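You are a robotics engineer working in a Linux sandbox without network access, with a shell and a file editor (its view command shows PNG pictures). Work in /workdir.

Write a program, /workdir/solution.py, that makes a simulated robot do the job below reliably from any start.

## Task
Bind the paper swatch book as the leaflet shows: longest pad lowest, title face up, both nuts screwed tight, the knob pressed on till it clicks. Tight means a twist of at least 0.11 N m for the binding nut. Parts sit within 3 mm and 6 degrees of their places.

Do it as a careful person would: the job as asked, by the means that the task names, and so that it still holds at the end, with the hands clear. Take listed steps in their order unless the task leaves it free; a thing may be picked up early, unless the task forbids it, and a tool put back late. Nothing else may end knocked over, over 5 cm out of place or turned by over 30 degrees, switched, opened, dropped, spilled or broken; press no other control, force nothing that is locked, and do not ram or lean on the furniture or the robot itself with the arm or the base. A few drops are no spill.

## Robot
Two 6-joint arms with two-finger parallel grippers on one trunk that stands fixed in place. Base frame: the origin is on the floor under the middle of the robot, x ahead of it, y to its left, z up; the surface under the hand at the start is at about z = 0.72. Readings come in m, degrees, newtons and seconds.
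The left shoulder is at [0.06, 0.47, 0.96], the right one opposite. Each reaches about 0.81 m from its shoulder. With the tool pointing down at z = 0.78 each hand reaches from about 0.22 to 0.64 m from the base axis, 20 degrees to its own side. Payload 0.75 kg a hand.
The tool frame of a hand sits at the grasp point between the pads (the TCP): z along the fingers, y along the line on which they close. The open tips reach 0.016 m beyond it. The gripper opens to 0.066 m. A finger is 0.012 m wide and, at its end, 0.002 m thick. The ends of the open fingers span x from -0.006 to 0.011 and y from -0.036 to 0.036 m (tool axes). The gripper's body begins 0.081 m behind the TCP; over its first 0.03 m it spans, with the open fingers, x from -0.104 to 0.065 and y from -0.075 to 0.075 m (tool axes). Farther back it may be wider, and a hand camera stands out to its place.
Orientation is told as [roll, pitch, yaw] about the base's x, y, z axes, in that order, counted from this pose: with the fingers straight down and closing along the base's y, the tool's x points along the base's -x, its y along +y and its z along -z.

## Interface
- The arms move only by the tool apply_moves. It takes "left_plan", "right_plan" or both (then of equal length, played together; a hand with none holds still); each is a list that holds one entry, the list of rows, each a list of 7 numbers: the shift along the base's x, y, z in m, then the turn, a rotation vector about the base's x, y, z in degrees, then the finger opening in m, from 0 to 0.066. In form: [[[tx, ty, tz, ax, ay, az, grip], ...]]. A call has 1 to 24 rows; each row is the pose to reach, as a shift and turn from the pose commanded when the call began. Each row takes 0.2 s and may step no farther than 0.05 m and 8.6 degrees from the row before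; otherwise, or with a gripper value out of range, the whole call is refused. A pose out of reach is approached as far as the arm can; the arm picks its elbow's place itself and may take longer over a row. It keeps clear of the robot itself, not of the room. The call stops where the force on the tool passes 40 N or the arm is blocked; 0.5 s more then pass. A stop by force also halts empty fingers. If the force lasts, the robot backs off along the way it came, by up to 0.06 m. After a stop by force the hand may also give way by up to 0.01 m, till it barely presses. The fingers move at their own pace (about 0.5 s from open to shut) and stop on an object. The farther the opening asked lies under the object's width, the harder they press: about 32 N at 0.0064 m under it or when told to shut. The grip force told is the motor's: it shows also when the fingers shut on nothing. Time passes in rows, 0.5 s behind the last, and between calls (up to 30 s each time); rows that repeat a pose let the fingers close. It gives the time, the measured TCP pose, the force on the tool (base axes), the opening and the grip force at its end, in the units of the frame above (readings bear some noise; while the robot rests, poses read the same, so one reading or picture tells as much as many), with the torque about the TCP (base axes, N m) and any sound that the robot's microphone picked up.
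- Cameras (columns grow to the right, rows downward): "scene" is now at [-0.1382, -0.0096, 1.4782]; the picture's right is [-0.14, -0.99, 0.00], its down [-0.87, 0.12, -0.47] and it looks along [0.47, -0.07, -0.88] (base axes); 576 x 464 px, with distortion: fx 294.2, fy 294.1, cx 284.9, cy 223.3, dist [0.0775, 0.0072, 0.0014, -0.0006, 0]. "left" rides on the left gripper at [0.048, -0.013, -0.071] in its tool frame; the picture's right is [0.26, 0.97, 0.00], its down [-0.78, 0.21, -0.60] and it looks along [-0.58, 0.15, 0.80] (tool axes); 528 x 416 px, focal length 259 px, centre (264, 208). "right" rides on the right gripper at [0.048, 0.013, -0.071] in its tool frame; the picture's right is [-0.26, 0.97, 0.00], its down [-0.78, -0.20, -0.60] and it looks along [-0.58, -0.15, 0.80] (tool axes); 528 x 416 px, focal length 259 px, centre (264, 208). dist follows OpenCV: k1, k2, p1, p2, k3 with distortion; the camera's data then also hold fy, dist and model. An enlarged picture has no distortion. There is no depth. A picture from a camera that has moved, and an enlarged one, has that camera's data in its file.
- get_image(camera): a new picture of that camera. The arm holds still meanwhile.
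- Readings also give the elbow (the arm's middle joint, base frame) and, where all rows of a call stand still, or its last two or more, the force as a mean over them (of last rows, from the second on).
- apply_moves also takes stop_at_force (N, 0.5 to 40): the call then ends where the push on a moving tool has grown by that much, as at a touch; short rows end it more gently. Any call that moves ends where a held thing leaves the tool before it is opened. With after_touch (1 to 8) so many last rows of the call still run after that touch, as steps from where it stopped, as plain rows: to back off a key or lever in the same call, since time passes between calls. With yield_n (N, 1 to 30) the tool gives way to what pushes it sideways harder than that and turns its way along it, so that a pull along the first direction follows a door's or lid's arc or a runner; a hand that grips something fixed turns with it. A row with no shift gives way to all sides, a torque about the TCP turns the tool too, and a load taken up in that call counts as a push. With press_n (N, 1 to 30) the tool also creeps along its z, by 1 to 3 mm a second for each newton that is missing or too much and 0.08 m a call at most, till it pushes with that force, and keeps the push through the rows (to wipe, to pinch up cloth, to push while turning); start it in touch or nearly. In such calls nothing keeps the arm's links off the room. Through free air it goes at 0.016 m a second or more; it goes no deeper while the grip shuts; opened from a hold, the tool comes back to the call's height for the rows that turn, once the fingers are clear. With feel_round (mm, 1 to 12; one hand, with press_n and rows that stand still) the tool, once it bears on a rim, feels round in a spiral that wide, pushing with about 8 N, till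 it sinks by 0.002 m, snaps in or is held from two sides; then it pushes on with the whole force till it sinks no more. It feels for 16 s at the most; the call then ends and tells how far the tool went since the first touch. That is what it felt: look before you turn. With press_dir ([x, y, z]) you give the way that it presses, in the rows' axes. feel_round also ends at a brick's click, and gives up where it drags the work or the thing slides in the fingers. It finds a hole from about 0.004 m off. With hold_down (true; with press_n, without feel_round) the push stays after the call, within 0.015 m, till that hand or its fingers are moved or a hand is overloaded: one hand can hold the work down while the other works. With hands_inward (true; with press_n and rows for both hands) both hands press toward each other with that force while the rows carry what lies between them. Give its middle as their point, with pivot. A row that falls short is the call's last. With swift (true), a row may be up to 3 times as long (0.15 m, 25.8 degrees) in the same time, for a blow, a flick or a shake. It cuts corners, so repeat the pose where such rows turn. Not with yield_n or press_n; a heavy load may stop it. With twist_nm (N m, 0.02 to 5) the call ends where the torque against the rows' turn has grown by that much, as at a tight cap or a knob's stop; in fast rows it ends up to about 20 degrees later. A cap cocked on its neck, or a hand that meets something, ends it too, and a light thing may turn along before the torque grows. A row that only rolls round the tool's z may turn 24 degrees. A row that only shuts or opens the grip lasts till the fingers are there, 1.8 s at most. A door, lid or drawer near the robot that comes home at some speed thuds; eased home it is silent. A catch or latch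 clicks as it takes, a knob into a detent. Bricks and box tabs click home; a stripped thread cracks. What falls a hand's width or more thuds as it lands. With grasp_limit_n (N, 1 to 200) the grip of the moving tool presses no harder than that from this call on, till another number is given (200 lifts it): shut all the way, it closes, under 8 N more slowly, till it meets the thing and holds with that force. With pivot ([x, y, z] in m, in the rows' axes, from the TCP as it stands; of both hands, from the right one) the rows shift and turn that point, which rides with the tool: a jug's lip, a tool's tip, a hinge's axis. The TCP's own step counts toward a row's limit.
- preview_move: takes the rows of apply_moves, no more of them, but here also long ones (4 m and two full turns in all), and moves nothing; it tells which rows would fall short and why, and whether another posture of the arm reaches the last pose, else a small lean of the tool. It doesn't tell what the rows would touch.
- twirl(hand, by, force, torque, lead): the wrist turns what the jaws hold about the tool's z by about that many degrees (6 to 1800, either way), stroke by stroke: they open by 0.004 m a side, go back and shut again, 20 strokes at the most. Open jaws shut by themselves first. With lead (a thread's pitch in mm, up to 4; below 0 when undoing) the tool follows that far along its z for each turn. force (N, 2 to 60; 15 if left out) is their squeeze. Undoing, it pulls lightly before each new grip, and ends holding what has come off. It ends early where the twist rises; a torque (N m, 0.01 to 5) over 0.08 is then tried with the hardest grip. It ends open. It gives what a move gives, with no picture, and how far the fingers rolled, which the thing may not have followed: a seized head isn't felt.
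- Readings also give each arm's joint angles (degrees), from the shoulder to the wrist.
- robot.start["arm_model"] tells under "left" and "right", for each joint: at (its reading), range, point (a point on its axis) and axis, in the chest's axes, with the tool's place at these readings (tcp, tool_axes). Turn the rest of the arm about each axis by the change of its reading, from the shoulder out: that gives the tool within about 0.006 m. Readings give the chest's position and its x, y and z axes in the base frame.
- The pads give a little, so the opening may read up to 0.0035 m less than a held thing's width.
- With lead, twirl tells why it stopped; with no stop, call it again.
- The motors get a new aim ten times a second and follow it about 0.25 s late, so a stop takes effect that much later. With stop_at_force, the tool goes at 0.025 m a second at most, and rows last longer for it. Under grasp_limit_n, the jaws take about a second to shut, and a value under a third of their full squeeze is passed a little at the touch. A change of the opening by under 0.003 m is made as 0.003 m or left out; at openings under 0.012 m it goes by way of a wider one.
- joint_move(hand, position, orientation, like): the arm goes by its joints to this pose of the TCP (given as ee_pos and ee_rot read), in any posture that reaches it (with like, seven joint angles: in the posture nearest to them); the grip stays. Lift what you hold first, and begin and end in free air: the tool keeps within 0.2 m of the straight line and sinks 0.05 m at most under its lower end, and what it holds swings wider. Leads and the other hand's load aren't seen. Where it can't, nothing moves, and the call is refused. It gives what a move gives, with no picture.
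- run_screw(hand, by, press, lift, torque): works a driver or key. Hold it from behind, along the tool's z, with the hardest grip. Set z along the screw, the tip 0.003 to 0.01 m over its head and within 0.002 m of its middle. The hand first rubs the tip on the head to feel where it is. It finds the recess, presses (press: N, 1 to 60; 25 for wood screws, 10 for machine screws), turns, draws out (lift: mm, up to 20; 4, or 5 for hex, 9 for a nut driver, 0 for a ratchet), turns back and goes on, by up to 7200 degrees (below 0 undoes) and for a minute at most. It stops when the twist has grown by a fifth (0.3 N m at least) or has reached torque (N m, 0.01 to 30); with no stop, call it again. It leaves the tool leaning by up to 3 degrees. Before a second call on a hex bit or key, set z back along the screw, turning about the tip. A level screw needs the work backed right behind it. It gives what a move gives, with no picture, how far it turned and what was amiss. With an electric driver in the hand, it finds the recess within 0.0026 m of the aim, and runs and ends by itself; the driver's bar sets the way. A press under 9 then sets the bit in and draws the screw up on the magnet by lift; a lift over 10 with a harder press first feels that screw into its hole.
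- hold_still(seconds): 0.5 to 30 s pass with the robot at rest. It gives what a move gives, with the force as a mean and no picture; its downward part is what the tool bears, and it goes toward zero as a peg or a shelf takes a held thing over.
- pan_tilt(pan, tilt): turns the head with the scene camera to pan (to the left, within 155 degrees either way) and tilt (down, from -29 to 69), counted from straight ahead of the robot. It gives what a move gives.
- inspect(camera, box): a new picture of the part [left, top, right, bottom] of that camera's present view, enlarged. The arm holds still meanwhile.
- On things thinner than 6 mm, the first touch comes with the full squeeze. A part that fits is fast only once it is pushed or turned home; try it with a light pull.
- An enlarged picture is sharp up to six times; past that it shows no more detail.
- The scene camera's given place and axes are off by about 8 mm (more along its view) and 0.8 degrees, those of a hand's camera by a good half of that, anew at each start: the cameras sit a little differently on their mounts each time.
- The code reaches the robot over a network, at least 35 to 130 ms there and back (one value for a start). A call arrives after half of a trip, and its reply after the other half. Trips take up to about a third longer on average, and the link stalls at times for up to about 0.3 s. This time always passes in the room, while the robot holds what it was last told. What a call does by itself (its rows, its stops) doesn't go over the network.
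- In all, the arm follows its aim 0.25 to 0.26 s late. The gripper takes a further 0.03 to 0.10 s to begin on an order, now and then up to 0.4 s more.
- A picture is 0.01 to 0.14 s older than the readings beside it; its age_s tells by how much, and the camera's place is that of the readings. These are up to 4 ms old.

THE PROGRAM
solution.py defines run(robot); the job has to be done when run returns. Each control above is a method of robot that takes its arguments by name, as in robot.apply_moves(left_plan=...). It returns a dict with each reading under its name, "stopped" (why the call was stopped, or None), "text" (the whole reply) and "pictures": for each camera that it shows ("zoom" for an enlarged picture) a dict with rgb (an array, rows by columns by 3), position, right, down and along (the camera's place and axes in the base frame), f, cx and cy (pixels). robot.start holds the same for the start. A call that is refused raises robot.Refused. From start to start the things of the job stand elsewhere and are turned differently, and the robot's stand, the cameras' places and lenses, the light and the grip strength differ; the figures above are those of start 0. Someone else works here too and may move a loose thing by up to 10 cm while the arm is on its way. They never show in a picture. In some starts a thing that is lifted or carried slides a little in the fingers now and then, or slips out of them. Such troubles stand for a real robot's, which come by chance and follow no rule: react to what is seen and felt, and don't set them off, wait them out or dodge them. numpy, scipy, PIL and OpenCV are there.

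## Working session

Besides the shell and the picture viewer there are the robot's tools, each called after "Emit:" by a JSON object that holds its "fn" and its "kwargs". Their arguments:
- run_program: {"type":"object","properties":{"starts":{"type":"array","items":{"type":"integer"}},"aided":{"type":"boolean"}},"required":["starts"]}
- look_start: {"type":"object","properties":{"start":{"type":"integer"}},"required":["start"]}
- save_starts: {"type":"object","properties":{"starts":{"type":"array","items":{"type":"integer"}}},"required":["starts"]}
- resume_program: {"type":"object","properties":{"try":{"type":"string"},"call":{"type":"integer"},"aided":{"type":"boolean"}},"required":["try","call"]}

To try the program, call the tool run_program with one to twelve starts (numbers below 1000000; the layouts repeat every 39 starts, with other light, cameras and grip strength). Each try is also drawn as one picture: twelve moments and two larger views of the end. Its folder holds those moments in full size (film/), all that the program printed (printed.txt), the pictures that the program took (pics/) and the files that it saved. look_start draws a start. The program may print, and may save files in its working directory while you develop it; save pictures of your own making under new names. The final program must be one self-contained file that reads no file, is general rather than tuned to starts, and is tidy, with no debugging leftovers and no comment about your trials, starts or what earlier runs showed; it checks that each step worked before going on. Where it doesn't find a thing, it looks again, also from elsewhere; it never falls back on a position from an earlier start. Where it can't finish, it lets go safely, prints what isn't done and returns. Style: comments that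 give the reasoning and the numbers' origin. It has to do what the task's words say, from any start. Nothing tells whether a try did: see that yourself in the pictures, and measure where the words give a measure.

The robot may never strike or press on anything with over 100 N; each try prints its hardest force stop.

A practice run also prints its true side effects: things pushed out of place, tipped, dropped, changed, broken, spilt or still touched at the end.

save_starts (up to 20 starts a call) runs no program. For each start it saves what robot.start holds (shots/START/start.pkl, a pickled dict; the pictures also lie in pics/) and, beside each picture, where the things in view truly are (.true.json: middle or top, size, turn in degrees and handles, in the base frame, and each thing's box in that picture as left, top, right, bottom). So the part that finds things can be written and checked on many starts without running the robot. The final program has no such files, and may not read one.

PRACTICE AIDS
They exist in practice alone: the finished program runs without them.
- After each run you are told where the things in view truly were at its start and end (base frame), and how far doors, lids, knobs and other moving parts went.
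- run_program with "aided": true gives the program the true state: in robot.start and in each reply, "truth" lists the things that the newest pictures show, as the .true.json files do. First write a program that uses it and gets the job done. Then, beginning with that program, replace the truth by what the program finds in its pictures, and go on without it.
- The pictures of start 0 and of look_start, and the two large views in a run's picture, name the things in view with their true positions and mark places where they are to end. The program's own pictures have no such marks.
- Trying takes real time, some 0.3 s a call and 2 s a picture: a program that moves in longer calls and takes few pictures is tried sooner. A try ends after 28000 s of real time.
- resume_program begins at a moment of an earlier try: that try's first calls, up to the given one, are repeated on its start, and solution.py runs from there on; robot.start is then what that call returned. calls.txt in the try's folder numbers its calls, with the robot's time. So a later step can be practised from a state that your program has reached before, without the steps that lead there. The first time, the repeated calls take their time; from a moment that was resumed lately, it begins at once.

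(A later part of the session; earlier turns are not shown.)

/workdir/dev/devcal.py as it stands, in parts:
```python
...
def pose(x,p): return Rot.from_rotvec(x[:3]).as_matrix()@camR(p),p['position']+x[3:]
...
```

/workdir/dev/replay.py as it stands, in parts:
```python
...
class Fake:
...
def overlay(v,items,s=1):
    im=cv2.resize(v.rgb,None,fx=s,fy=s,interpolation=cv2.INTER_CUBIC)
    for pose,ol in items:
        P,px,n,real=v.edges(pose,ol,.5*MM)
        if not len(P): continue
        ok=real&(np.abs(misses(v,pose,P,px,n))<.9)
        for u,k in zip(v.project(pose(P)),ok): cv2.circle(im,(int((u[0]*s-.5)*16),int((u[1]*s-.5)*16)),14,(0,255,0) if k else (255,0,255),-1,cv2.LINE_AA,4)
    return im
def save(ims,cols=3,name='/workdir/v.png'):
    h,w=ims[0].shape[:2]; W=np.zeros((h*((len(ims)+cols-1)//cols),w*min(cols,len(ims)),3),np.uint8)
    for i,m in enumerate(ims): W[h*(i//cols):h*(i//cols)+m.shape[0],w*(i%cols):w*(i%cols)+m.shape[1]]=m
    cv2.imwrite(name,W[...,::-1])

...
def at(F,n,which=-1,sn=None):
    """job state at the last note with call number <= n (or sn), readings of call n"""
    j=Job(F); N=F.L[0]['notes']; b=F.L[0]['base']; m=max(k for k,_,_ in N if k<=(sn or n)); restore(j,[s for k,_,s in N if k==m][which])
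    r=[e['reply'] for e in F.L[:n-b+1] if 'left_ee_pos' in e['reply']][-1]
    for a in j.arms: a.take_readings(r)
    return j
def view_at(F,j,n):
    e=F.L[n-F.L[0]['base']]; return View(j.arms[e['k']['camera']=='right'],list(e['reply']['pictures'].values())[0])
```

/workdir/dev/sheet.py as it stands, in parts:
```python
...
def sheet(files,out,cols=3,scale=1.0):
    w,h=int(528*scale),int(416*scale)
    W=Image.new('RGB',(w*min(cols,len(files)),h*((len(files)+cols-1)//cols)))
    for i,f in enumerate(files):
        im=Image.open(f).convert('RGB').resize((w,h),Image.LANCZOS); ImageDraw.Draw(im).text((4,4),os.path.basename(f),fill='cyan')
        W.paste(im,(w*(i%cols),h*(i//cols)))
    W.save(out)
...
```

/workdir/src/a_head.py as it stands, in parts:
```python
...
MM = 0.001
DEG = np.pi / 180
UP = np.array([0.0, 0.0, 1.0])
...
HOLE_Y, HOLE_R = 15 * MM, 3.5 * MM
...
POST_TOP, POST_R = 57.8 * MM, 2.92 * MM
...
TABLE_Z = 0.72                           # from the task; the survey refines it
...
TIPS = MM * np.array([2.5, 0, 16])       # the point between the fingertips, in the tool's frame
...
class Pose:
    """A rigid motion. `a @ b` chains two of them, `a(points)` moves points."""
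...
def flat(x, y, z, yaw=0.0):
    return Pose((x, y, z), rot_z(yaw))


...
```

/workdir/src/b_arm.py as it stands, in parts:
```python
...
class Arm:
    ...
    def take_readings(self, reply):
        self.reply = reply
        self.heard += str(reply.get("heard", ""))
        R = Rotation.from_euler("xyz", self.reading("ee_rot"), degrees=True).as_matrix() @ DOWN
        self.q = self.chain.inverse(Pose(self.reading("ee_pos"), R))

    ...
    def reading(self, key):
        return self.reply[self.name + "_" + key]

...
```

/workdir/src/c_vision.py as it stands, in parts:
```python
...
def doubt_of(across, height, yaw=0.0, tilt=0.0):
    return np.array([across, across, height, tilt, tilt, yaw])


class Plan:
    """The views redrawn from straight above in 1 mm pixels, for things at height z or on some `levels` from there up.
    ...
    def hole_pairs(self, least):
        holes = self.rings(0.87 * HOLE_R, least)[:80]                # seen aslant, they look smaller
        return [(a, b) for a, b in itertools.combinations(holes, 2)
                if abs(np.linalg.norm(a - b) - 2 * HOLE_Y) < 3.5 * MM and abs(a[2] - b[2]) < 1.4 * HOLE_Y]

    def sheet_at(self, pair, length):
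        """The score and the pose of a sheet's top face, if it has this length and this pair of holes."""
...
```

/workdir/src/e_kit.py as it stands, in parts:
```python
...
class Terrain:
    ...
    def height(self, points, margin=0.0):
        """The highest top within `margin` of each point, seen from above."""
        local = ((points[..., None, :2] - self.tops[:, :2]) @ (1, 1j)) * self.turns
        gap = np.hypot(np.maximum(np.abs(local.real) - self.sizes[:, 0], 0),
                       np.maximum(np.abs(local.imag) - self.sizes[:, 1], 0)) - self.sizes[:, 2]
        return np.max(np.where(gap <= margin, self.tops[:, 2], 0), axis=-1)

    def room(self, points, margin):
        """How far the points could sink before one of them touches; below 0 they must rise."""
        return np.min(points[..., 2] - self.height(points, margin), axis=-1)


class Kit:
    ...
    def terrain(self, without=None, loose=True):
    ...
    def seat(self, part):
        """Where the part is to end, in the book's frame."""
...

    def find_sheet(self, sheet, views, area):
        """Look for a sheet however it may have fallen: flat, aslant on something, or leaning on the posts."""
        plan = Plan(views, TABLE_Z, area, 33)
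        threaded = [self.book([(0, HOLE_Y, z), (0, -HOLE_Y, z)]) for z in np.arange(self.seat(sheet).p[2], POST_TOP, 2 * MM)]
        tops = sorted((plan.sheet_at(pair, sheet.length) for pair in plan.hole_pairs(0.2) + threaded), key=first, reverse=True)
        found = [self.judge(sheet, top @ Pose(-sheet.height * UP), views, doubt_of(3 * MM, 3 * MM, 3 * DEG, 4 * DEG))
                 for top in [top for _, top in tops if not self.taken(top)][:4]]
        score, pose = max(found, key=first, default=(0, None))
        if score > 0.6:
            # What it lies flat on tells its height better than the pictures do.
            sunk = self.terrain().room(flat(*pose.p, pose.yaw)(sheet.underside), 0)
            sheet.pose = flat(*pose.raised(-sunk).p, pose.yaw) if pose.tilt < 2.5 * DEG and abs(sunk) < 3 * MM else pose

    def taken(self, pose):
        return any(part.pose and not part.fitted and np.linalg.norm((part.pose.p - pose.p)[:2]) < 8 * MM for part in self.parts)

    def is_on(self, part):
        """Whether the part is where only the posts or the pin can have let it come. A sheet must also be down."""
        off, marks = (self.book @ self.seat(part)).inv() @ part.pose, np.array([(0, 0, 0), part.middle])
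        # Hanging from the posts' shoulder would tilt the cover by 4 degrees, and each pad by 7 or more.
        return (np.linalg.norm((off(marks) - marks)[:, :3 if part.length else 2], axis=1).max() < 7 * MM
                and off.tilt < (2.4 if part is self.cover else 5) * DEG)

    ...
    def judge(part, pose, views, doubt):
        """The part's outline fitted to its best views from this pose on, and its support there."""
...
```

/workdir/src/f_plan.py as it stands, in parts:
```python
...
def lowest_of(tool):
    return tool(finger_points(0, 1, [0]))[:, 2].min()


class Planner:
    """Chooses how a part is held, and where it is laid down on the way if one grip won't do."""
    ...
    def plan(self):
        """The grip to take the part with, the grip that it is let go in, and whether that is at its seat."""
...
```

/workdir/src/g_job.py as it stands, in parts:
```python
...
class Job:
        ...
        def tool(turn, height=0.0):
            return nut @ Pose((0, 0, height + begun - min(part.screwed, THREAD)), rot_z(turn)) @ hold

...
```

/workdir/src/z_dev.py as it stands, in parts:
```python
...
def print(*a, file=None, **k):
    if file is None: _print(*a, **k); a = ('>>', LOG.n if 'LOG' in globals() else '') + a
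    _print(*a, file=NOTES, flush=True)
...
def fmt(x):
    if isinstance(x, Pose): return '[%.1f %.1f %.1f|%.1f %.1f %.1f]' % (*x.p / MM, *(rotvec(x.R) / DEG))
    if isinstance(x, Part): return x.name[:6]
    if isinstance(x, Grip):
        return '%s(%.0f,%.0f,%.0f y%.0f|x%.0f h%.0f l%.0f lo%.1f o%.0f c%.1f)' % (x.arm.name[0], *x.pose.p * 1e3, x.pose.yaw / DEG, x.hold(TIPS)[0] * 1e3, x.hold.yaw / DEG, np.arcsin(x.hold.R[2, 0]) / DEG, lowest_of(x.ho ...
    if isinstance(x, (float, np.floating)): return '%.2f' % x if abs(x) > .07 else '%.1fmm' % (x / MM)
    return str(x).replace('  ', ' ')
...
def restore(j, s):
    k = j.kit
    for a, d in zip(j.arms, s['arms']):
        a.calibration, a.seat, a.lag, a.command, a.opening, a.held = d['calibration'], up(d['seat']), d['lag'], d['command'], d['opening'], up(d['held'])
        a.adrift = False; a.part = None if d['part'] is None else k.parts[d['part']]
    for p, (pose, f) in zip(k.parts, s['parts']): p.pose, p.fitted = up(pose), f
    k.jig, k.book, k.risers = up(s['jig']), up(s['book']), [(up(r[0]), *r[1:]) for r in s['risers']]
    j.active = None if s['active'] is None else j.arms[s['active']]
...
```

```bash
cd /workdir; sed -n 8,135p runs/044_start27/notes.txt | grep -v "hover\|touched" | cut -c1-170
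```

```text
73 confirm 142 mm [361.1 -66.0 738.4|0.0 -0.0 89.8] 0.88
79 confirm 142 mm [361.3 -66.2 738.0|0.0 -0.0 89.8] 0.86
81 confirm 142 mm [361.4 -66.3 737.9|0.0 -0.0 89.8] 0.82
83 grip 142 mm 51.3mm [-0.8 -0.2 1.1|0.2 -0.0 -0.6]
>> 84 84 STOPPED on purpose: drop of the 142 mm pad
>> 84 the 142 mm pad is no longer between the fingers; trying again
95 search 142 mm [361.8 -73.0 738.2|0.0 0.0 120.5] 3
95 plan 142 mm r(362,-73,738 y120|x-5 h0 l15 lo0.0 o66 c0.0) r(463,-130,742 y-0|x-5 h0 l15 lo0.0 o66 c0.0)
98 confirm 142 mm [362.2 -73.8 738.3|0.0 -0.0 120.5] 0.88
106 confirm 142 mm [362.2 -74.0 737.9|0.0 -0.0 120.5] 0.88
108 confirm 142 mm [362.5 -74.0 737.8|0.0 -0.0 120.5] 0.85
110 grip 142 mm 51.3mm [-0.9 -0.3 0.8|0.0 0.3 -0.1]
114 held 142 mm [439.8 -130.4 799.4|-0.5 -0.4 -0.2] 0.96 [0.5 0.2 0.7|-0.7 -0.5 0.4]
114 book 142 mm [461.1 -131.2 732.1|-0.0 -0.0 -0.6] 0.98 1.00
119 entered 142 mm True [-1.2 -0.8 -3.9] [-3.3, -6.4, 2.2]
125 down 142 mm [0.3 1.1 3.5] 1.4mm [0.4, -0.6, 2.4]
128 seated 142 mm 0.99 [0.5 0.9 1.2|0.3 -0.7 0.2]
128 fitted 142 mm
128 plan 134 mm r(389,-263,742 y-0|x-4 h0 l15 lo-2.5 o66 c0.0) r(461,-131,746 y-1|x-4 h0 l15 lo-2.5 o66 c0.0)
131 confirm 134 mm [388.1 -264.3 742.1|-0.0 -0.0 -0.5] 0.88
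135 confirm 134 mm [387.7 -264.6 742.0|-0.0 -0.0 -0.5] 0.84
137 confirm 134 mm [387.7 -264.6 741.9|-0.0 -0.0 -0.5] 0.82
139 grip 134 mm 51.3mm [-1.0 0.2 -0.0|-0.2 0.3 0.2]
142 held 134 mm [437.8 -134.9 795.4|-0.3 -0.5 -0.9] 0.95 [1.9 0.2 0.4|0.1 -0.6 0.1]
142 book 134 mm [461.4 -130.7 732.0|-0.0 -0.0 -0.6] 0.90 1.00
149 entered 134 mm True [-1.4 -1.8 -6.1] [-4.2, -2.6, 2.8]
151 caught 134 mm [ 1.  0.1 -12.4] -45.1mm [-5.8, -6.5, 12.0]
156 down 134 mm [ 0.9 -0.8 3.7] 2.8mm [-4.9, -5.8, 4.2]
159 seated 134 mm 0.96 [0.9 -0.6 0.3|-0.0 1.2 -0.1]
159 fitted 134 mm
159 plan 126 mm r(379,-439,742 y-1|x-4 h0 l10 lo-2.5 o66 c1.0) r(461,-131,749 y-1|x-4 h0 l10 lo-2.5 o66 c0.0)
162 confirm 126 mm [378.3 -439.1 741.7|0.0 -0.0 -0.6] 0.85
166 confirm 126 mm [378.3 -439.1 741.5|0.0 -0.0 -0.6] 0.84
168 confirm 126 mm [378.2 -439.1 741.3|0.0 -0.0 -0.6] 0.82
170 grip 126 mm 51.3mm [-3.1 0.1 -0.8|-0.2 0.5 0.5]
173 held 126 mm [436.3 -131.6 795.7|0.0 0.1 -0.2] 0.99 [0.8 0.2 0.6|0.3 -0.2 0.1]
173 book 126 mm [461.6 -130.5 732.6|-0.0 -0.0 -0.5] 0.93 1.00
>> 174 174 STOPPED on purpose: drop of the 126 mm pad
>> 174 the 126 mm pad is no longer between the fingers; trying again
187 search 126 mm [446.9 -133.8 746.4|0.0 0.0 -1.4] 3
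187 plan 126 mm r(447,-134,746 y-1|x-5 h0 l15 lo0.0 o66 c0.0) r(462,-131,750 y-1|x-5 h0 l15 lo0.0 o66 c0.0)
191 confirm 126 mm [445.6 -133.2 746.8|0.0 -0.0 -1.2] 0.85
195 confirm 126 mm [445.1 -133.3 746.3|0.0 -0.0 -1.2] 0.83
197 confirm 126 mm [445.4 -133.2 746.1|0.0 -0.0 -1.3] 0.84
199 grip 126 mm 51.3mm [1.6 -0.0 0.8|-0.2 -0.0 0.3]
202 held 126 mm [438.2 -131.4 799.1|0.1 -0.4 0.7] 0.93 [-0.6 0.3 0.3|0.0 -0.4 1.7]
202 book 126 mm [456.2 -129.0 734.0|-0.0 -0.0 -0.4] 0.37 1.00
>> 202 the place for the 126 mm pad is not seen; trying again
204 held 126 mm [434.2 -127.8 785.2|-4.4 -21.7 -2.2] 0.96 [-0.1 -0.1 3.9|-4.9 -20.5 -1.4]
>> 206 something keeps the right hand from coming down; trying again
208 held 126 mm [430.7 -138.5 781.6|2.8 -20.8 0.2] 0.66 [-0.8 -0.3 -0.2|2.0 -20.3 0.3]
>> 210 something keeps the right hand from coming down; trying again
212 held 126 mm [423.3 -139.7 781.5|2.1 -20.0 0.7] 0.66 [1.4 -1.3 1.1|0.5 -18.4 2.0]
>> 214 something keeps the right hand from coming down; trying again
216 held 126 mm [419.5 -179.1 769.7|-7.1 -6.8 -89.5] 0.69 [8.5 0.2 1.4|-0.5 -8.7 0.5]
222 plan 126 mm r(419,-171,746 y-90|x-6 h180 l15 lo-2.5 o66 c0.0) r(462,-131,750 y-1|x-6 h180 l15 lo-2.5 o66 c0.4)
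226 confirm 126 mm [418.3 -166.9 749.4|-0.0 -0.0 -94.2] 0.61
230 confirm 126 mm [418.0 -166.7 751.0|-0.0 -0.0 -95.0] 0.66
232 confirm 126 mm [418.2 -166.9 751.6|-0.0 -0.0 -95.4] 0.66
234 grip 126 mm 51.3mm [1.8 -2.2 0.7|-0.3 -0.3 -0.3]
237 held 126 mm [436.2 -131.4 796.8|0.3 -4.5 1.7] 0.97 [-1.5 -0.1 0.4|0.2 -4.6 2.3]
237 book 126 mm [466.1 -128.5 731.8|-0.0 -0.0 2.0] 0.66 1.00
252 entered 126 mm False [0.9 0.5 3.8] [4.9, 3.3, 6.3]
263 entered 126 mm False [1.2 0.8 3.7] [-8.1, -6.5, 4.4]
272 entered 126 mm False [0.6 0.5 3.7] [-6.6, -4.9, 5.1]
276 held 126 mm [444.5 -129.8 796.2|0.4 -0.7 1.9] 0.95 [-0.1 0.0 0.5|0.6 -0.5 -0.0]
276 book 126 mm [464.8 -126.9 734.0|-0.0 -0.0 1.9] 0.84 0.80
282 entered 126 mm True [ 0.2 -0.2 -4.8] [-1.4, -1.2, 3.1]
284 caught 126 mm [ 0.7  0.3 -10.5] -40.0mm [-13.8, -10.5, 11.4]
287 caught 126 mm [ 1.1  0.6 -10.6] -40.0mm [-3.6, -2.9, 11.2]
292 down 126 mm [ 0. -1.4 2.5] 4.0mm [3.5, 1.2, 4.0]
295 seated 126 mm 0.74 [-0.8 -1.1 0.9|3.5 1.8 -1.2]
295 fitted 126 mm
295 plan 118 mm l(377,181,742 y-1|x-26 h180 l30 lo-2.5 o66 c0.0) l(369,-73,752 y90|x-26 h180 l30 lo-2.5 o66 c0.1)
301 confirm 118 mm [378.5 180.6 742.5|-0.0 0.0 -0.7] 0.96
305 confirm 118 mm [378.7 180.7 742.3|-0.0 0.0 -0.6] 0.96
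307 confirm 118 mm [379.0 180.5 742.4|-0.0 0.0 -0.7] 0.97
309 grip 118 mm 51.0mm [-1.3 1.8 -0.2|0.4 0.3 0.1]
311 held 118 mm [366.8 -73.0 769.7|-0.4 0.1 89.6] 0.94 [-0.5 0.3 0.0|-0.3 0.7 0.4]
>> 312 312 STOPPED on purpose: drop of the 118 mm pad
>> 312 the 118 mm pad is no longer between the fingers; trying again
325 search 118 mm [366.6 -72.5 752.8|2.2 2.6 89.5] 3
325 plan 118 mm r(367,-73,753 y90|x-4 h0 l15 lo-2.5 o66 c0.0) r(465,-127,755 y2|x-4 h0 l15 lo-2.5 o66 c0.0)
332 confirm 118 mm [368.0 -74.7 751.3|0.9 -1.5 89.3] 0.97
340 confirm 118 mm [367.8 -75.5 750.7|0.6 -1.4 89.2] 0.95
342 confirm 118 mm [367.7 -75.5 750.7|0.5 -1.3 89.3] 0.93
344 grip 118 mm 51.3mm [-0.2 2.4 -0.5|0.4 0.4 0.0]
348 held 118 mm [441.0 -126.9 799.4|0.3 0.6 0.6] 0.98 [-0.5 0.1 -0.7|0.2 0.8 -1.3]
348 book 118 mm [461.4 -130.6 732.2|-0.0 -0.0 1.0] 0.72 1.00
351 entered 118 mm True [-0.7 -0.8 -4.3] [-1.6, -2.3, 2.5]
353 caught 118 mm [ 1.6  0.9 -12.6] -38.7mm [-1.0, -1.3, 9.9]
356 caught 118 mm [ 1.4  0.6 -12.6] -38.7mm [-1.9, -1.4, 10.3]
362 down 118 mm [0.7 0.7 1.2] 1.4mm [1.0, 1.0, 3.5]
365 seated 118 mm 0.86 [1.0 0.5 0.7|0.0 0.1 -0.4]
365 fitted 118 mm
365 plan 110 mm r(367,4,742 y-1|x-4 h0 l15 lo-2.5 o66 c0.0) r(461,-131,757 y1|x-4 h0 l15 lo-2.5 o66 c0.0)
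368 confirm 110 mm [367.2 3.7 741.6|0.0 -0.0 -0.4] 0.89
372 confirm 110 mm [367.2 4.0 741.7|0.0 -0.0 -0.5] 0.84
374 confirm 110 mm [366.9 3.9 741.8|0.0 -0.0 -0.4] 0.82
376 grip 110 mm 51.3mm [-0.6 1.2 1.0|0.1 0.1 0.4]
379 held 110 mm [438.7 -128.7 800.4|0.4 -0.7 1.2] 0.99 [0.5 0.2 0.3|-0.1 -0.5 0.4]
379 book 110 mm [461.5 -130.6 731.9|-0.0 -0.0 -0.1] 0.98 1.00
384 entered 110 mm True [-0.9 -0.3 -3.4] [-0.5, -1.5, 2.5]
386 caught 110 mm [ 1.2  0.7 -11.9] -32.5mm [-3.8, -3.1, 9.8]
389 caught 110 mm [ 1.5  0.8 -12. ] -32.5mm [-3.3, -2.7, 11.4]
394 down 110 mm [-0.2 0.9 3.2] 3.7mm [1.0, 0.6, 3.3]
397 seated 110 mm 0.94 [0.3 0.7 1.2|5.2 -0.4 0.5]
>> 397 the 110 mm pad does not seem to lie flat in its place; trying again
406 search 110 mm [462.7 -130.8 756.1|9.5 -0.9 0.2] 3
>> 406 Stopped: no way found to bring the 110 mm pad to its place.
>> 410 Not done: the 110 mm pad is not fitted, the 102 mm pad is not fitted, the 94 mm pad is not fitted, the 86 mm pad is not fitted, the 78 mm pad is not fitted, the fr
>> 410 cpu 74
```

```bash
cd /workdir; cat > dev/t43.py <<'E'
# RUN a b : tips per call and the things whose true pose changed
exec(open('/workdir/dev/replay.py').read())
np.set_printoptions(precision=1,suppress=True,linewidth=200)
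F=Fake(sys.argv[1],False); a,b=int(sys.argv[2]),int(sys.argv[3]); base=F.L[0]['base']
last={}
def key(t): return t['name'][:9]+str(round(max(t.get('size',[0]))*1e3)) if 'pad' in t['name'] else t['name'][:9]
seen=set()
for n in range(max(base,1),min(b+1,len(F.L)+base)):
    e=F.L[n-base]; r=e['reply']; k=e.get('k',{})
    T=['%s%s t%d y%d'%(t['name'][:5],[round(x*1e3) for x in t['centre']],t['tilt'],t['yaw']) for t in r.get('truth',[]) if 'centre' in t]
    new=[t for t in T if t not in seen]; seen|=set(T)
    if n<a: continue
    if 'left_ee_pos' not in r:
        if new: print(n,e['fn'],*new)
        continue
    j=at(F,n); arm=j.arms['right_plan' in k or k.get('hand')=='right']
    print(n,arm.name[0],arm.tool(TIPS)*1e3,'lo%.1f'%(lowest_of(arm.tool)*1e3),'F',arm.reading('ft_force'),'w%.1f'%(arm.reading('grip_width')*1e3),*new,r.get('heard',''))
E
python3 dev/t43.py 044_start27 193 202; python3 dev/t43.py 044_start23 149 157
```

```text
Traceback (most recent call last):
  File "/workdir/dev/t43.py", line 10, in <module>
    T=['%s%s t%d y%d'%(t['name'][:5],[round(x*1e3) for x in t['centre']],t['tilt'],t['yaw']) for t in r.get('truth',[]) if 'centre' in t]
                                                                         ~^^^^^^^^
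KeyError: 'tilt'
Traceback (most recent call last):
  File "/workdir/dev/t43.py", line 10, in <module>
    T=['%s%s t%d y%d'%(t['name'][:5],[round(x*1e3) for x in t['centre']],t['tilt'],t['yaw']) for t in r.get('truth',[]) if 'centre' in t]
                                                                         ~^^^^^^^^
KeyError: 'tilt'
```

```bash
cd /workdir; sed -i "s/if 'centre' in t\]/if 'tilt' in t]/" dev/t43.py; python3 dev/t43.py 044_start27 193 202; python3 dev/t43.py 044_start23 149 157
```

```text
193 r [ 440.6 -134.3  764.5] lo763.2 F [-0.9, -1.3, -5.1] w66.0 
194 r [ 441.2 -133.   757.6] lo756.3 F [-2.6, -3.6, 2.4] w66.0 
196 r [ 440.7 -133.6  747.5] lo746.2 F [2.1, 1.7, 2.8] w66.0 
198 r [ 438.9 -133.1  746.7] lo745.4 F [0.9, 0.5, 4.0] w52.0 swatc[409, -128, 741] t0 y-89 swatc[397, -127, 745] t0 y-89 poste[390, -126, 758] t0 y-90 
199 r [ 439.  -133.1  746.7] lo745.4 F [-0.4, 1.1, 4.4] w51.3 swatc[410, -128, 741] t0 y-88 
200 r [ 432.5 -131.6  799.3] lo798.0 F [1.4, 1.0, 3.1] w51.3 swatc[404, -130, 740] t6 y-90 swatc[404, -126, 794] t0 y-88 swatc[390, -126, 798] t0 y-89 poste[390, -128, 760] t6 y-90 
201 inspect swatc[403, -126, 793] t0 y-88
149 r [ 494.3 -129.6  756.6] lo755.1 F [-5.6, -5.1, 2.9] w65.9 
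151 r [ 494.5 -129.2  743.9] lo742.4 F [-6.2, -6.2, 2.6] w65.9 
153 r [ 494.1 -127.4  743.9] lo742.4 F [-8.0, -7.4, 2.6] w51.8 swatc[455, -126, 737] t0 y-90 swatc[441, -126, 741] t0 y-90 
154 r [ 495.1 -126.2  743.9] lo742.4 F [-1.7, 0.0, 2.7] w51.4 swatc[442, -125, 741] t0 y-90 
155 r [ 490.4 -127.4  798.2] lo796.9 F [0.7, 1.4, 2.0] w51.4 swatc[452, -126, 792] t2 y-89 swatc[437, -127, 797] t2 y-89 
157 get_image swatc[451, -127, 792] t2 y-89 swatc[437, -127, 796] t2 y-89
```

```bash
cd /workdir; cat > /tmp/t13.py <<'E'
exec(open('/workdir/dev/replay.py').read())
ims=[]
for s in (13,16,26,37,11,14,33):
    F=Fake('044_start%d'%s); N=F.L[0]['notes']; n=[k for k,nm,_ in N if nm=='search'][-1]
    j=at(F,n); kit=j.kit; part=[p for p in kit.parts if not p.fitted][0]
    v=view_at(F,j,n)
    c=part.pose(part.middle+part.height/2*UP)
    T=[t for e in F.L[n-8:n+1] for t in e['reply'].get('truth',[]) if 'tilt' in t]
    t=min(T,key=lambda t:np.linalg.norm(np.array(t['centre'])-c))
    print(s,n,part.name,fmt(part.pose),'c',c*1e3,'true',np.array(t['centre'])*1e3,t['tilt'],t['yaw'],'board',kit.jig.p[2]*1e3, 'room',kit.terrain(without=part).room(part.pose(part.underside),0)*1e3)
    im=overlay(v,[(part.pose,part.outline)]); cv2.putText(im,str(s),(10,30),0,1,(255,255,0),2); ims.append(im)
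save(ims,3)
E
python3 /tmp/t13.py
```

```text
13 322 102 mm pad [450.2 -239.4 739.6|18.9 -0.9 -1.4] c [ 411.18 -239.03  741.02] true [ 417. -234.  739.] 18 -90.0 board 732.4281810986885 room -2.2723675013185396
16 335 102 mm pad [420.5 -234.0 738.7|17.9 -1.1 -0.2] c [ 381.48 -234.39  739.9 ] true [ 387. -236.  738.] 16 -91.0 board 730.3152923995658 room -1.1598011787395945
26 178 126 mm pad [494.8 -299.6 737.4|-12.9 -0.5 -0.2] c [ 443.77 -299.06  738.87] true [ 436. -300.  737.] 13 -90.0 board 730.9054368270457 room -0.2769815358535377
37 177 126 mm pad [504.8 -206.3 740.8|20.5 -0.1 1.1] c [ 453.77 -208.    742.36] true [ 455. -204.  739.] 17 -89.0 board 731.9058487435835 room -0.7643538287439577
11 76 142 mm pad [418.9 16.5 739.0|16.2 -0.1 0.1] c [359.9   15.84 740.83] true [356.  19. 738.] 16 -89.0 board 731.8290021506111 room -0.22366872086176937
14 352 102 mm pad [441.3 -119.1 742.5|33.2 0.1 -0.2] c [ 402.29 -120.06  744.24] true [ 401. -120.  745.] 33 -90.0 board 728.5204419936384 room -0.3185079102285826
33 607 front cover [492.8 -23.4 761.6|7.3 0.4 -0.4] c [470.79 -23.44 763.2 ] true [468. -23. 772.] 0 -90.0 board 726.3425717194923 room -5.920575239205972
```

View /workdir/v.png

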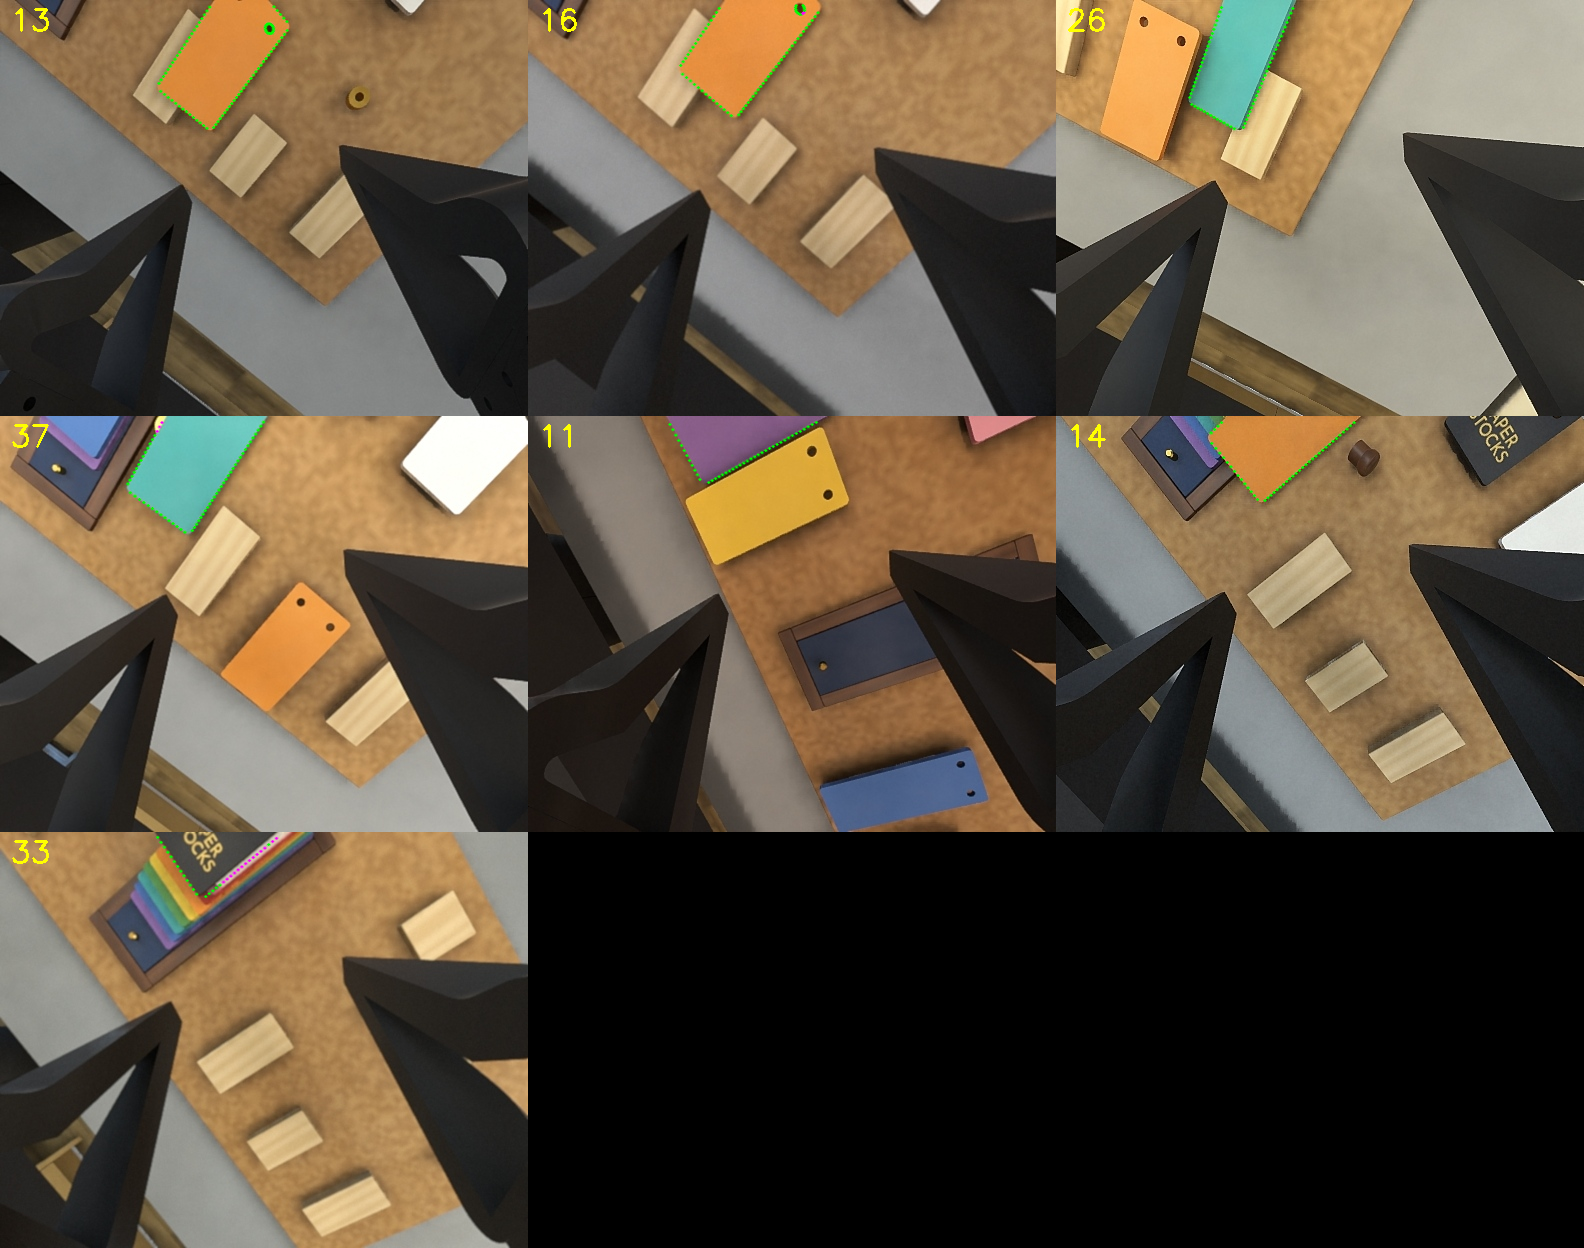

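```bash
cd /workdir; cp -r src /tmp/src_044; cat > dev/t44.py <<'E'
# replay every logged search for a sheet: find it again, compare with the truth, plan the pick
exec(open('/workdir/dev/replay.py').read())
np.set_printoptions(precision=1,suppress=True,linewidth=200)
import os
CACHE='/tmp/searches_%s.pkl'
for d in sys.argv[2:]:
    F=Fake(d); N=F.L[0]['notes']; b=F.L[0]['base']
    S=[(i,n) for i,(n,nm,_) in enumerate(N) if nm=='search']
    for i,n in S:
        if i+1<len(N) and N[i+1][1]=='search' and N[i+1][0]-n<14 and N[i][2]['parts']==N[i-1][2]['parts']: pass
        j=Job(F); restore(j,N[i][2]); kit=j.kit
        part=[p for p in kit.parts if not p.fitted][0]
        if not part.length or not part.pose or i==0 or (N[i-1][1]=='search' and not kit.knob.pose and False): continue
        if all(nm=='search' for _,nm,_ in N[:i]): continue
        old=part.pose; part.pose=None
        ns=[k for k in range(N[i-1][0]+1 if N[i-1][1]!='search' else N[i-2][0]+1,n+1) if F.L[k-b]['fn']=='get_image'][-6:]
        views=[]
        for k in ns:
            r=[e['reply'] for e in F.L[:k-b+1] if 'left_ee_pos' in e['reply']][-1]
            for a in j.arms: a.take_readings(r)
            views.append(view_at(F,j,k))
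        views=[v for v in views if v.opening>.06]
        c=old(part.middle); t0=time.time()
        if 'f' in sys.argv[1]: kit.find_sheet(part,views,c[:2]+[[-.16],[.16]])
        else: part.pose=old
        if not part.pose: print(d[-7:],n,part.name,'NOT FOUND'); continue
        c=part.pose(part.middle+part.height/2*UP)
        T=[t for e in F.L[max(n-b-8,0):n-b+1] for t in e['reply'].get('truth',[]) if 'tilt' in t]
        t=min(T,key=lambda t:np.linalg.norm(np.array(t['centre'])-c))
        out='%s %d %s %s err %s tilt %.0f/%d'%(d[-7:],n,part.name[:5],fmt(part.pose),(c-t['centre'])*1e3-(0,0,kit.jig.p[2]*1e3-729),part.pose.tilt/DEG,t['tilt'])
        if kit.is_on(part): out+=' ON'
        elif 'p' in sys.argv[1]:
            try: take,give,last=Planner(kit,j.arms,part).plan(); out+=' %s%s'%(fmt(take)[0]+fmt(take)[fmt(take).index('|'):],'' if last else ' relay')
            except Impasse: out+=' NO WAY'
        print(out,'%.0fs'%(time.time()-t0),flush=True)
E
(python3 dev/t44.py fp 044_start11 044_start13 044_start14 044_start16 044_start19 044_start22 > /tmp/o1.txt 2>&1 & python3 dev/t44.py fp 044_start23 044_start24 044_start26 044_start27 044_start33 044_start37 043_start7 > /tmp/o2.txt 2>&1; wait); cat /tmp/o1.txt /tmp/o2.txt
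```

```text
start11 76 142 mm pad NOT FOUND
start13 95 142 m [435.4 -120.9 738.4|0.0 0.0 -57.0] err [-2.7 -5.4 -0.1] tilt 0/0 r|x-5 h0 l20 lo0.0 o66 c0.0) 5s
start13 225 118 m [408.5 -65.4 752.1|-4.9 -20.3 -149.9] err [-2.3 -6.  -1.3] tilt 15/16 r|x-48 h180 l20 lo-2.5 o66 c0.1) relay 7s
start13 322 102 m [450.2 -239.4 739.6|18.9 -0.9 -1.4] err [-5.8 -5.  -1.4] tilt 19/18 NO WAY 4s
start14 107 142 m [465.3 -74.7 734.9|0.0 -0.1 0.6] err [ 1.3 -0.3  0.2] tilt 0/0 ON 6s
start14 166 126 m [444.3 -287.9 732.2|-0.3 8.2 0.9] err [ 1.1 -0.7 -0.1] tilt 8/10 r|x-4 h0 l15 lo-2.5 o66 c0.0) 4s
start14 227 118 m [371.9 -17.8 746.1|0.0 0.0 90.4] err [ 1.1  1.2 -0.5] tilt 0/0 r|x-4 h0 l15 lo-2.5 o66 c0.0) 5s
start14 296 110 m [466.5 -74.1 780.0|2.0 -17.8 0.2] err [ 0.9 -0.1 -0.8] tilt 18/18 r|x-4 h0 l15 lo-2.5 o66 c0.0) 5s
start14 352 102 m [441.3 -119.5 744.6|34.3 -0.9 -0.1] err [ 1.3 -0.4  1.1] tilt 34/33 NO WAY 5s
start16 152 134 m [457.7 -71.7 739.5|0.0 0.0 0.2] err [-3.3  3.1  3.2] tilt 0/0 ON 6s
start16 274 110 m [457.6 -73.4 783.9|3.7 -19.1 0.1] err [-6.6  1.8  0.4] tilt 19/18 r|x-4 h0 l15 lo-2.5 o66 c0.0) 6s
start16 335 102 m [420.5 -234.0 738.8|17.9 -1.1 -0.2] err [-5.5  1.6  0.6] tilt 18/16 NO WAY 4s
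start19 103 142 m [450.2 -75.4 785.3|1.0 -21.7 -0.1] err [-0.3 -0.1  0.2] tilt 22/21 r|x-4 h0 l15 lo-2.5 o66 c0.0) 8s
start19 289 110 m [440.9 -76.3 754.4|13.9 -0.9 0.7] err [-0.2 -0.2 -0.5] tilt 14/0 NO WAY 5s
start19 380 94 mm [538.4 221.1 744.1|13.1 -2.2 29.9] err [ 0.1 -0.5  0.6] tilt 13/10 l|x-13 h0 l0 lo-2.5 o66 c0.3) relay 13s
start19 494 86 mm [465.1 -75.1 768.4|-0.5 -1.8 -0.8] err [ 0.  -0.7  1.2] tilt 2/0 ON 4s
start19 550 front cover NOT FOUND
start19 561 front cover NOT FOUND
Traceback (most recent call last):
  File "/workdir/dev/t44.py", line 10, in <module>
    if i+1<len(N) and N[i+1][1]=='search' and N[i+1][0]-n<14 and N[i][2]['parts']==N[i-1][2]['parts']: pass
                                                                 ^^^^^^^^^^^^^^^^^^^^^^^^^^^^^^^^^^^^
ValueError: The truth value of an array with more than one element is ambiguous. Use a.any() or a.all()
start23 67 142 m [366.4 91.2 746.3|0.0 0.0 106.5] err [ 2.1  0.7 -0.1] tilt 0/0 r|x-4 h0 l30 lo-2.5 o66 c0.4) 6s
start23 140 134 m [498.9 -128.9 743.1|3.4 0.5 -0.3] err [ 2.  -0.7  1.1] tilt 3/0 r|x-5 h0 l15 lo0.0 o66 c0.0) 7s
start24 92 142 m [359.6 -45.6 735.9|-1.1 -15.7 -173.3] err [ 3.3 -3.1  1. ] tilt 10/9 r|x-5 h0 l0 lo0.0 o66 c0.2) 6s
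start24 193 126 m [467.1 -79.1 780.8|-0.5 -16.8 -0.8] err [ 1.7 -3.4  0.4] tilt 17/17 r|x-4 h0 l15 lo-2.5 o66 c0.0) 5s
start24 317 110 m [467.4 -78.7 752.1|-1.3 -0.3 -0.3] err [ 2.4 -3.5  1.4] tilt 1/0 ON 5s
start24 406 94 mm [467.0 -80.1 764.7|0.6 -3.7 -0.7] err [ 2.9 -4.7  3.9] tilt 4/0 r|x-4 h0 l15 lo-2.5 o66 c0.0) 5s
start24 432 86 mm [495.9 74.5 741.5|-5.2 -11.2 56.6] err [ 3.9 -3.5  0.1] tilt 12/11 l|x-32 h180 l25 lo-2.5 o66 c0.1) relay 11s
start24 541 front [467.8 -79.5 775.3|-7.4 -2.9 -1.3] err [ 2.8 -3.9  4.1] tilt 8/0 r|x-5 h0 l15 lo-1.0 o66 c0.0) 4s
start24 566 spine [383.0 8.9 729.5|-4.4 -0.8 179.2] err [ 2.9 -3.1  1.5] tilt 3/0 r|x0 h0 l15 lo0.0 o66 c0.0) 3s
start26 146 134 m [522.0 -25.0 741.2|0.1 -0.2 0.1] err [8. 1. 0.] tilt 0/0 ON 5s
start26 178 126 m [494.8 -299.6 737.5|-13.0 -0.5 -0.2] err [7.8 0.9 0. ] tilt 13/13 NO WAY 5s
start27 95 142 m [361.8 -73.0 738.2|0.0 0.0 120.5] err [-0.3 -5.8 -0.1] tilt 0/0 r|x-5 h0 l15 lo0.0 o66 c0.0) 5s
start27 187 126 m [446.9 -133.8 746.4|0.0 0.0 -1.4] err [-1.1 -5.5  0.1] tilt 0/0 r|x-5 h0 l15 lo0.0 o66 c0.0) 6s
start27 325 118 m [366.6 -72.5 752.8|2.1 2.5 89.6] err [-1.7 -4.5  2.8] tilt 3/0 r|x-4 h0 l15 lo-2.5 o66 c0.0) 5s
start27 406 110 m [462.7 -130.8 756.3|9.6 -1.0 0.3] err [-1.3 -6.3  1.2] tilt 10/8 NO WAY 6s
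Traceback (most recent call last):
  File "/workdir/dev/t44.py", line 10, in <module>
    if i+1<len(N) and N[i+1][1]=='search' and N[i+1][0]-n<14 and N[i][2]['parts']==N[i-1][2]['parts']: pass
                                                                 ^^^^^^^^^^^^^^^^^^^^^^^^^^^^^^^^^^^^
ValueError: The truth value of an array with more than one element is ambiguous. Use a.any() or a.all()
```

```bash
cd /workdir; python3 - <<'E'
import re
p='dev/t44.py'; s=open(p).read()
s=s.replace("        if i+1<len(N) and N[i+1][1]=='search' and N[i+1][0]-n<14 and N[i][2]['parts']==N[i-1][2]['parts']: pass\n","")
s=s.replace("ns=[k for k in range(N[i-1][0]+1 if N[i-1][1]!='search' else N[i-2][0]+1,n+1) if F.L[k-b]['fn']=='get_image'][-6:]",
 "cnt=[int(l.split()[-1]) for l in open('/workdir/runs/'+d+'/notes.txt') if l.startswith('%d search'%n)][0]\n        ns=[k for k in range(n-40,n+1) if F.L[k-b]['fn']=='get_image'][-cnt:]")
s=s.replace("        views=[v for v in views if v.opening>.06]\n","")
open(p,'w').write(s)

p='src/e_kit.py'; s=open(p).read()
a=s.index('    def find_sheet(self'); b=s.index('    def taken(')
s=s[:a]+'''    def find_sheet(self, sheet, views, area):
        """Look for a sheet however it may have fallen: flat, aslant on something, or leaning on the posts."""
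        plan, terrain, found = Plan(views, TABLE_Z, area, 33), self.terrain(), []
        threaded = [self.book([(0, HOLE_Y, z), (0, -HOLE_Y, z)]) for z in np.arange(self.seat(sheet).p[2], POST_TOP, 2 * MM)]
        tops = sorted((plan.sheet_at(pair, sheet.length) for pair in plan.hole_pairs(0.2) + threaded), key=first, reverse=True)
        for top in [top for _, top in tops if not self.taken(top)][:4]:
            score, pose = self.judge(sheet, top @ Pose(-sheet.height * UP), views, doubt_of(3 * MM, 3 * MM, 3 * DEG, 4 * DEG))
            # Nothing sinks into what it lies on. On the stack, the edges of other sheets can make it look so.
            if np.percentile(pose(sheet.underside)[:, 2] - terrain.height(pose(sheet.underside)), 10) > -3 * MM:
                found.append((score, pose))
            level = flat(*pose.p[:2], terrain.height(pose(sheet.middle)), pose.yaw)
            if np.percentile(terrain.height(level(sheet.underside)), 90) < level.p[2] + 2 * MM:
                score, level = self.judge(sheet, level, views, doubt_of(3 * MM, 0.3 * MM, 3 * DEG))
                found.append((score + 0.05, level))          # of near equals, lying flat is the likelier
        score, pose = max(found, key=first, default=(0, None))
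        sheet.pose = pose if score > 0.6 else None
        self.dbg = ["%.2f/%.0f" % (a, b.tilt / DEG) for a, b in found]

'''+s[b:]
open(p,'w').write(s)
s=open('dev/t44.py').read().replace("print(out,'%.0fs'%(time.time()-t0),flush=True)","print(out,*getattr(kit,'dbg',[])[:4],flush=True)").replace("'NOT FOUND');","'NOT FOUND',*kit.dbg);")
open('dev/t44.py','w').write(s)
E
cat > dev/t44.sh <<'E'
cd /workdir; python3 dev/t44.py $1 044_start11 044_start13 044_start14 044_start16 044_start19 044_start22 > /tmp/o1.txt 2>&1 & python3 dev/t44.py $1 044_start23 044_start24 044_start26 044_start27 044_start33 044_start37 > /tmp/o2.txt 2>&1; wait; cat /tmp/o1.txt /tmp/o2.txt
E
sh dev/t44.sh f | sed 's/\[[-0-9. ]*|[-0-9. ]*\]//'
```

```text
start11 76 142 mm pad NOT FOUND 0.15/0 0.00/48 0.05/0
start13 95 142 m  err [-2.7 -5.4 -0.4] tilt 0/0 0.98/1 1.04/0 0.00/68 0.05/0
start13 225 118 m  err [-2.3 -6.  -1.3] tilt 15/16 0.85/15 0.00/21 0.17/24 0.05/0
start13 322 102 m  err [-5.8 -5.  -1.4] tilt 19/18 1.00/19 0.32/43
start14 107 142 m  err [ 1.4 -0.3  0.1] tilt 0/0 ON 0.93/0 0.98/0 0.93/0 0.98/0
start14 166 126 m  err [ 1.1 -0.7 -0.1] tilt 8/10 0.99/10 1.00/8 0.99/10 0.86/14
start14 227 118 m  err [ 1.2  1.2 -0.9] tilt 1/0 0.98/1 0.51/0 0.05/0 0.05/0
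start14 296 110 m  err [ 0.9 -0.1 -0.8] tilt 18/18 0.93/18 0.05/0 0.93/18 0.05/0
start14 352 102 m  err [ 1.3 -0.4  1.1] tilt 34/33 0.97/34 0.34/0 0.32/0
start16 152 134 m  err [-3.1  3.1  3.7] tilt 0/0 ON 0.91/1 0.96/0 0.91/1 0.96/0
start16 274 110 m  err [-6.6  1.8  0.4] tilt 19/18 0.90/19 0.05/0 0.86/19 0.05/0
start16 335 102 m  err [-5.5  1.6  0.6] tilt 18/16 0.98/18 0.05/0 0.05/0 0.00/24
start19 103 142 m  err [-0.3 -0.1  0.2] tilt 22/21 0.94/22 0.05/0 0.15/4 0.05/0
start19 289 110 m  err [-0.1  0.1  0. ] tilt 0/0 0.88/14 1.03/0 0.00/2 0.05/0
start19 380 94 mm  err [ 0.1 -0.5  0.6] tilt 13/10 0.92/13 0.05/0 0.27/65 0.14/0
start19 494 86 mm  err [-0.  -0.3 -0.4] tilt 0/0 ON 0.92/2 0.95/0 0.92/2 0.95/0
start19 550 front cover NOT FOUND 0.50/15 0.05/0 0.05/0 0.50/15 0.05/0 0.31/15 0.05/0
start19 561 front cover NOT FOUND 0.05/0 0.48/5 0.05/0 0.59/7 0.58/0 0.32/18 0.05/0
start19 578 front  err [-0.4 -0.4  0.1] tilt 17/16 0.97/17 0.46/0 0.41/18 0.42/0
start22 122 142 m  err [-0.  -1.3  0.2] tilt 2/3 0.98/2 0.05/0 0.00/39 0.05/0
start23 67 142 m  err [2.1 0.6 0.7] tilt 0/0 0.99/0 1.03/0 0.00/28 0.20/40
start23 140 134 m  err [ 1.9 -0.5  0.8] tilt 0/0 0.94/2 0.99/0 0.94/2 0.99/0
start24 92 142 m  err [ 3.3 -3.1  1. ] tilt 10/9 0.96/10 0.10/32 0.15/0 0.00/47
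start24 193 126 m  err [ 1.7 -3.4  0.4] tilt 17/17 0.90/17 0.05/0 0.94/17 0.05/0
start24 317 110 m  err [ 2.4 -3.3  0. ] tilt 0/0 ON 0.93/1 0.98/0 0.93/2 0.98/0
start24 406 94 mm  err [ 2.9 -4.7  3.9] tilt 4/0 0.88/4 0.79/0 0.75/1 0.80/0
start24 432 86 mm  err [ 3.9 -3.5  0.1] tilt 12/11 0.97/12 0.05/0 0.24/33 0.30/0
start24 541 front  err [ 2.7 -3.7 -0.1] tilt 0/0 ON 0.74/3 0.77/0 0.74/8 0.81/0
start24 566 spine  err [ 3.  -3.1  1.1] tilt 0/0 1.00/3 1.05/0 0.63/13 0.40/0
start26 146 134 m  err [ 8.   1.  -0.2] tilt 0/0 ON 0.96/0 1.01/0 0.96/0 1.01/0
start26 178 126 m  err [7.8 0.9 0. ] tilt 13/13 0.93/13 0.05/0 0.00/36 0.05/0
start27 95 142 m  err [-0.5 -5.6  1. ] tilt 0/0 0.93/1 1.00/0 0.34/19 1.00/0
start27 187 126 m  err [-0.9 -5.4  1. ] tilt 0/0 0.97/2 1.05/0 0.17/0 0.00/38
start27 325 118 m  err [-1.8 -4.5  2.3] tilt 0/0 0.88/3 0.90/0 0.05/0 0.67/47
start27 406 110 m  err [-1.3 -6.3  1.2] tilt 10/8 0.89/10 0.39/0 0.89/10 0.39/0
start33 133 142 m  err [ 2.4 -0.9  0.1] tilt 0/0 0.95/1 1.00/0 0.29/36 0.05/0
start33 252 126 m  err [ 0.3 -1.3  0.6] tilt 0/0 0.92/1 0.98/0 0.32/41 0.12/0
start33 415 102 m  err [ 1.7 -1.6  0. ] tilt 0/0 0.87/1 0.92/0 0.61/9 0.92/0
start33 607 front  err [ 3.1 -0.7 -3.5] tilt 0/0 1.00/3 1.04/0 0.71/0 0.05/0
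start37 70 142 m  err [ 1.7 -2.1  0.4] tilt 0/0 0.95/1 1.02/0 0.06/38 0.00/32
start37 145 134 m  err [-0.2 -4.3  0.9] tilt 0/0 ON 0.91/2 0.95/0 0.91/2 0.95/0
start37 177 126 m  err [-1.3 -4.1  0.8] tilt 21/17 0.92/21 0.05/0 0.38/11 0.05/0
```

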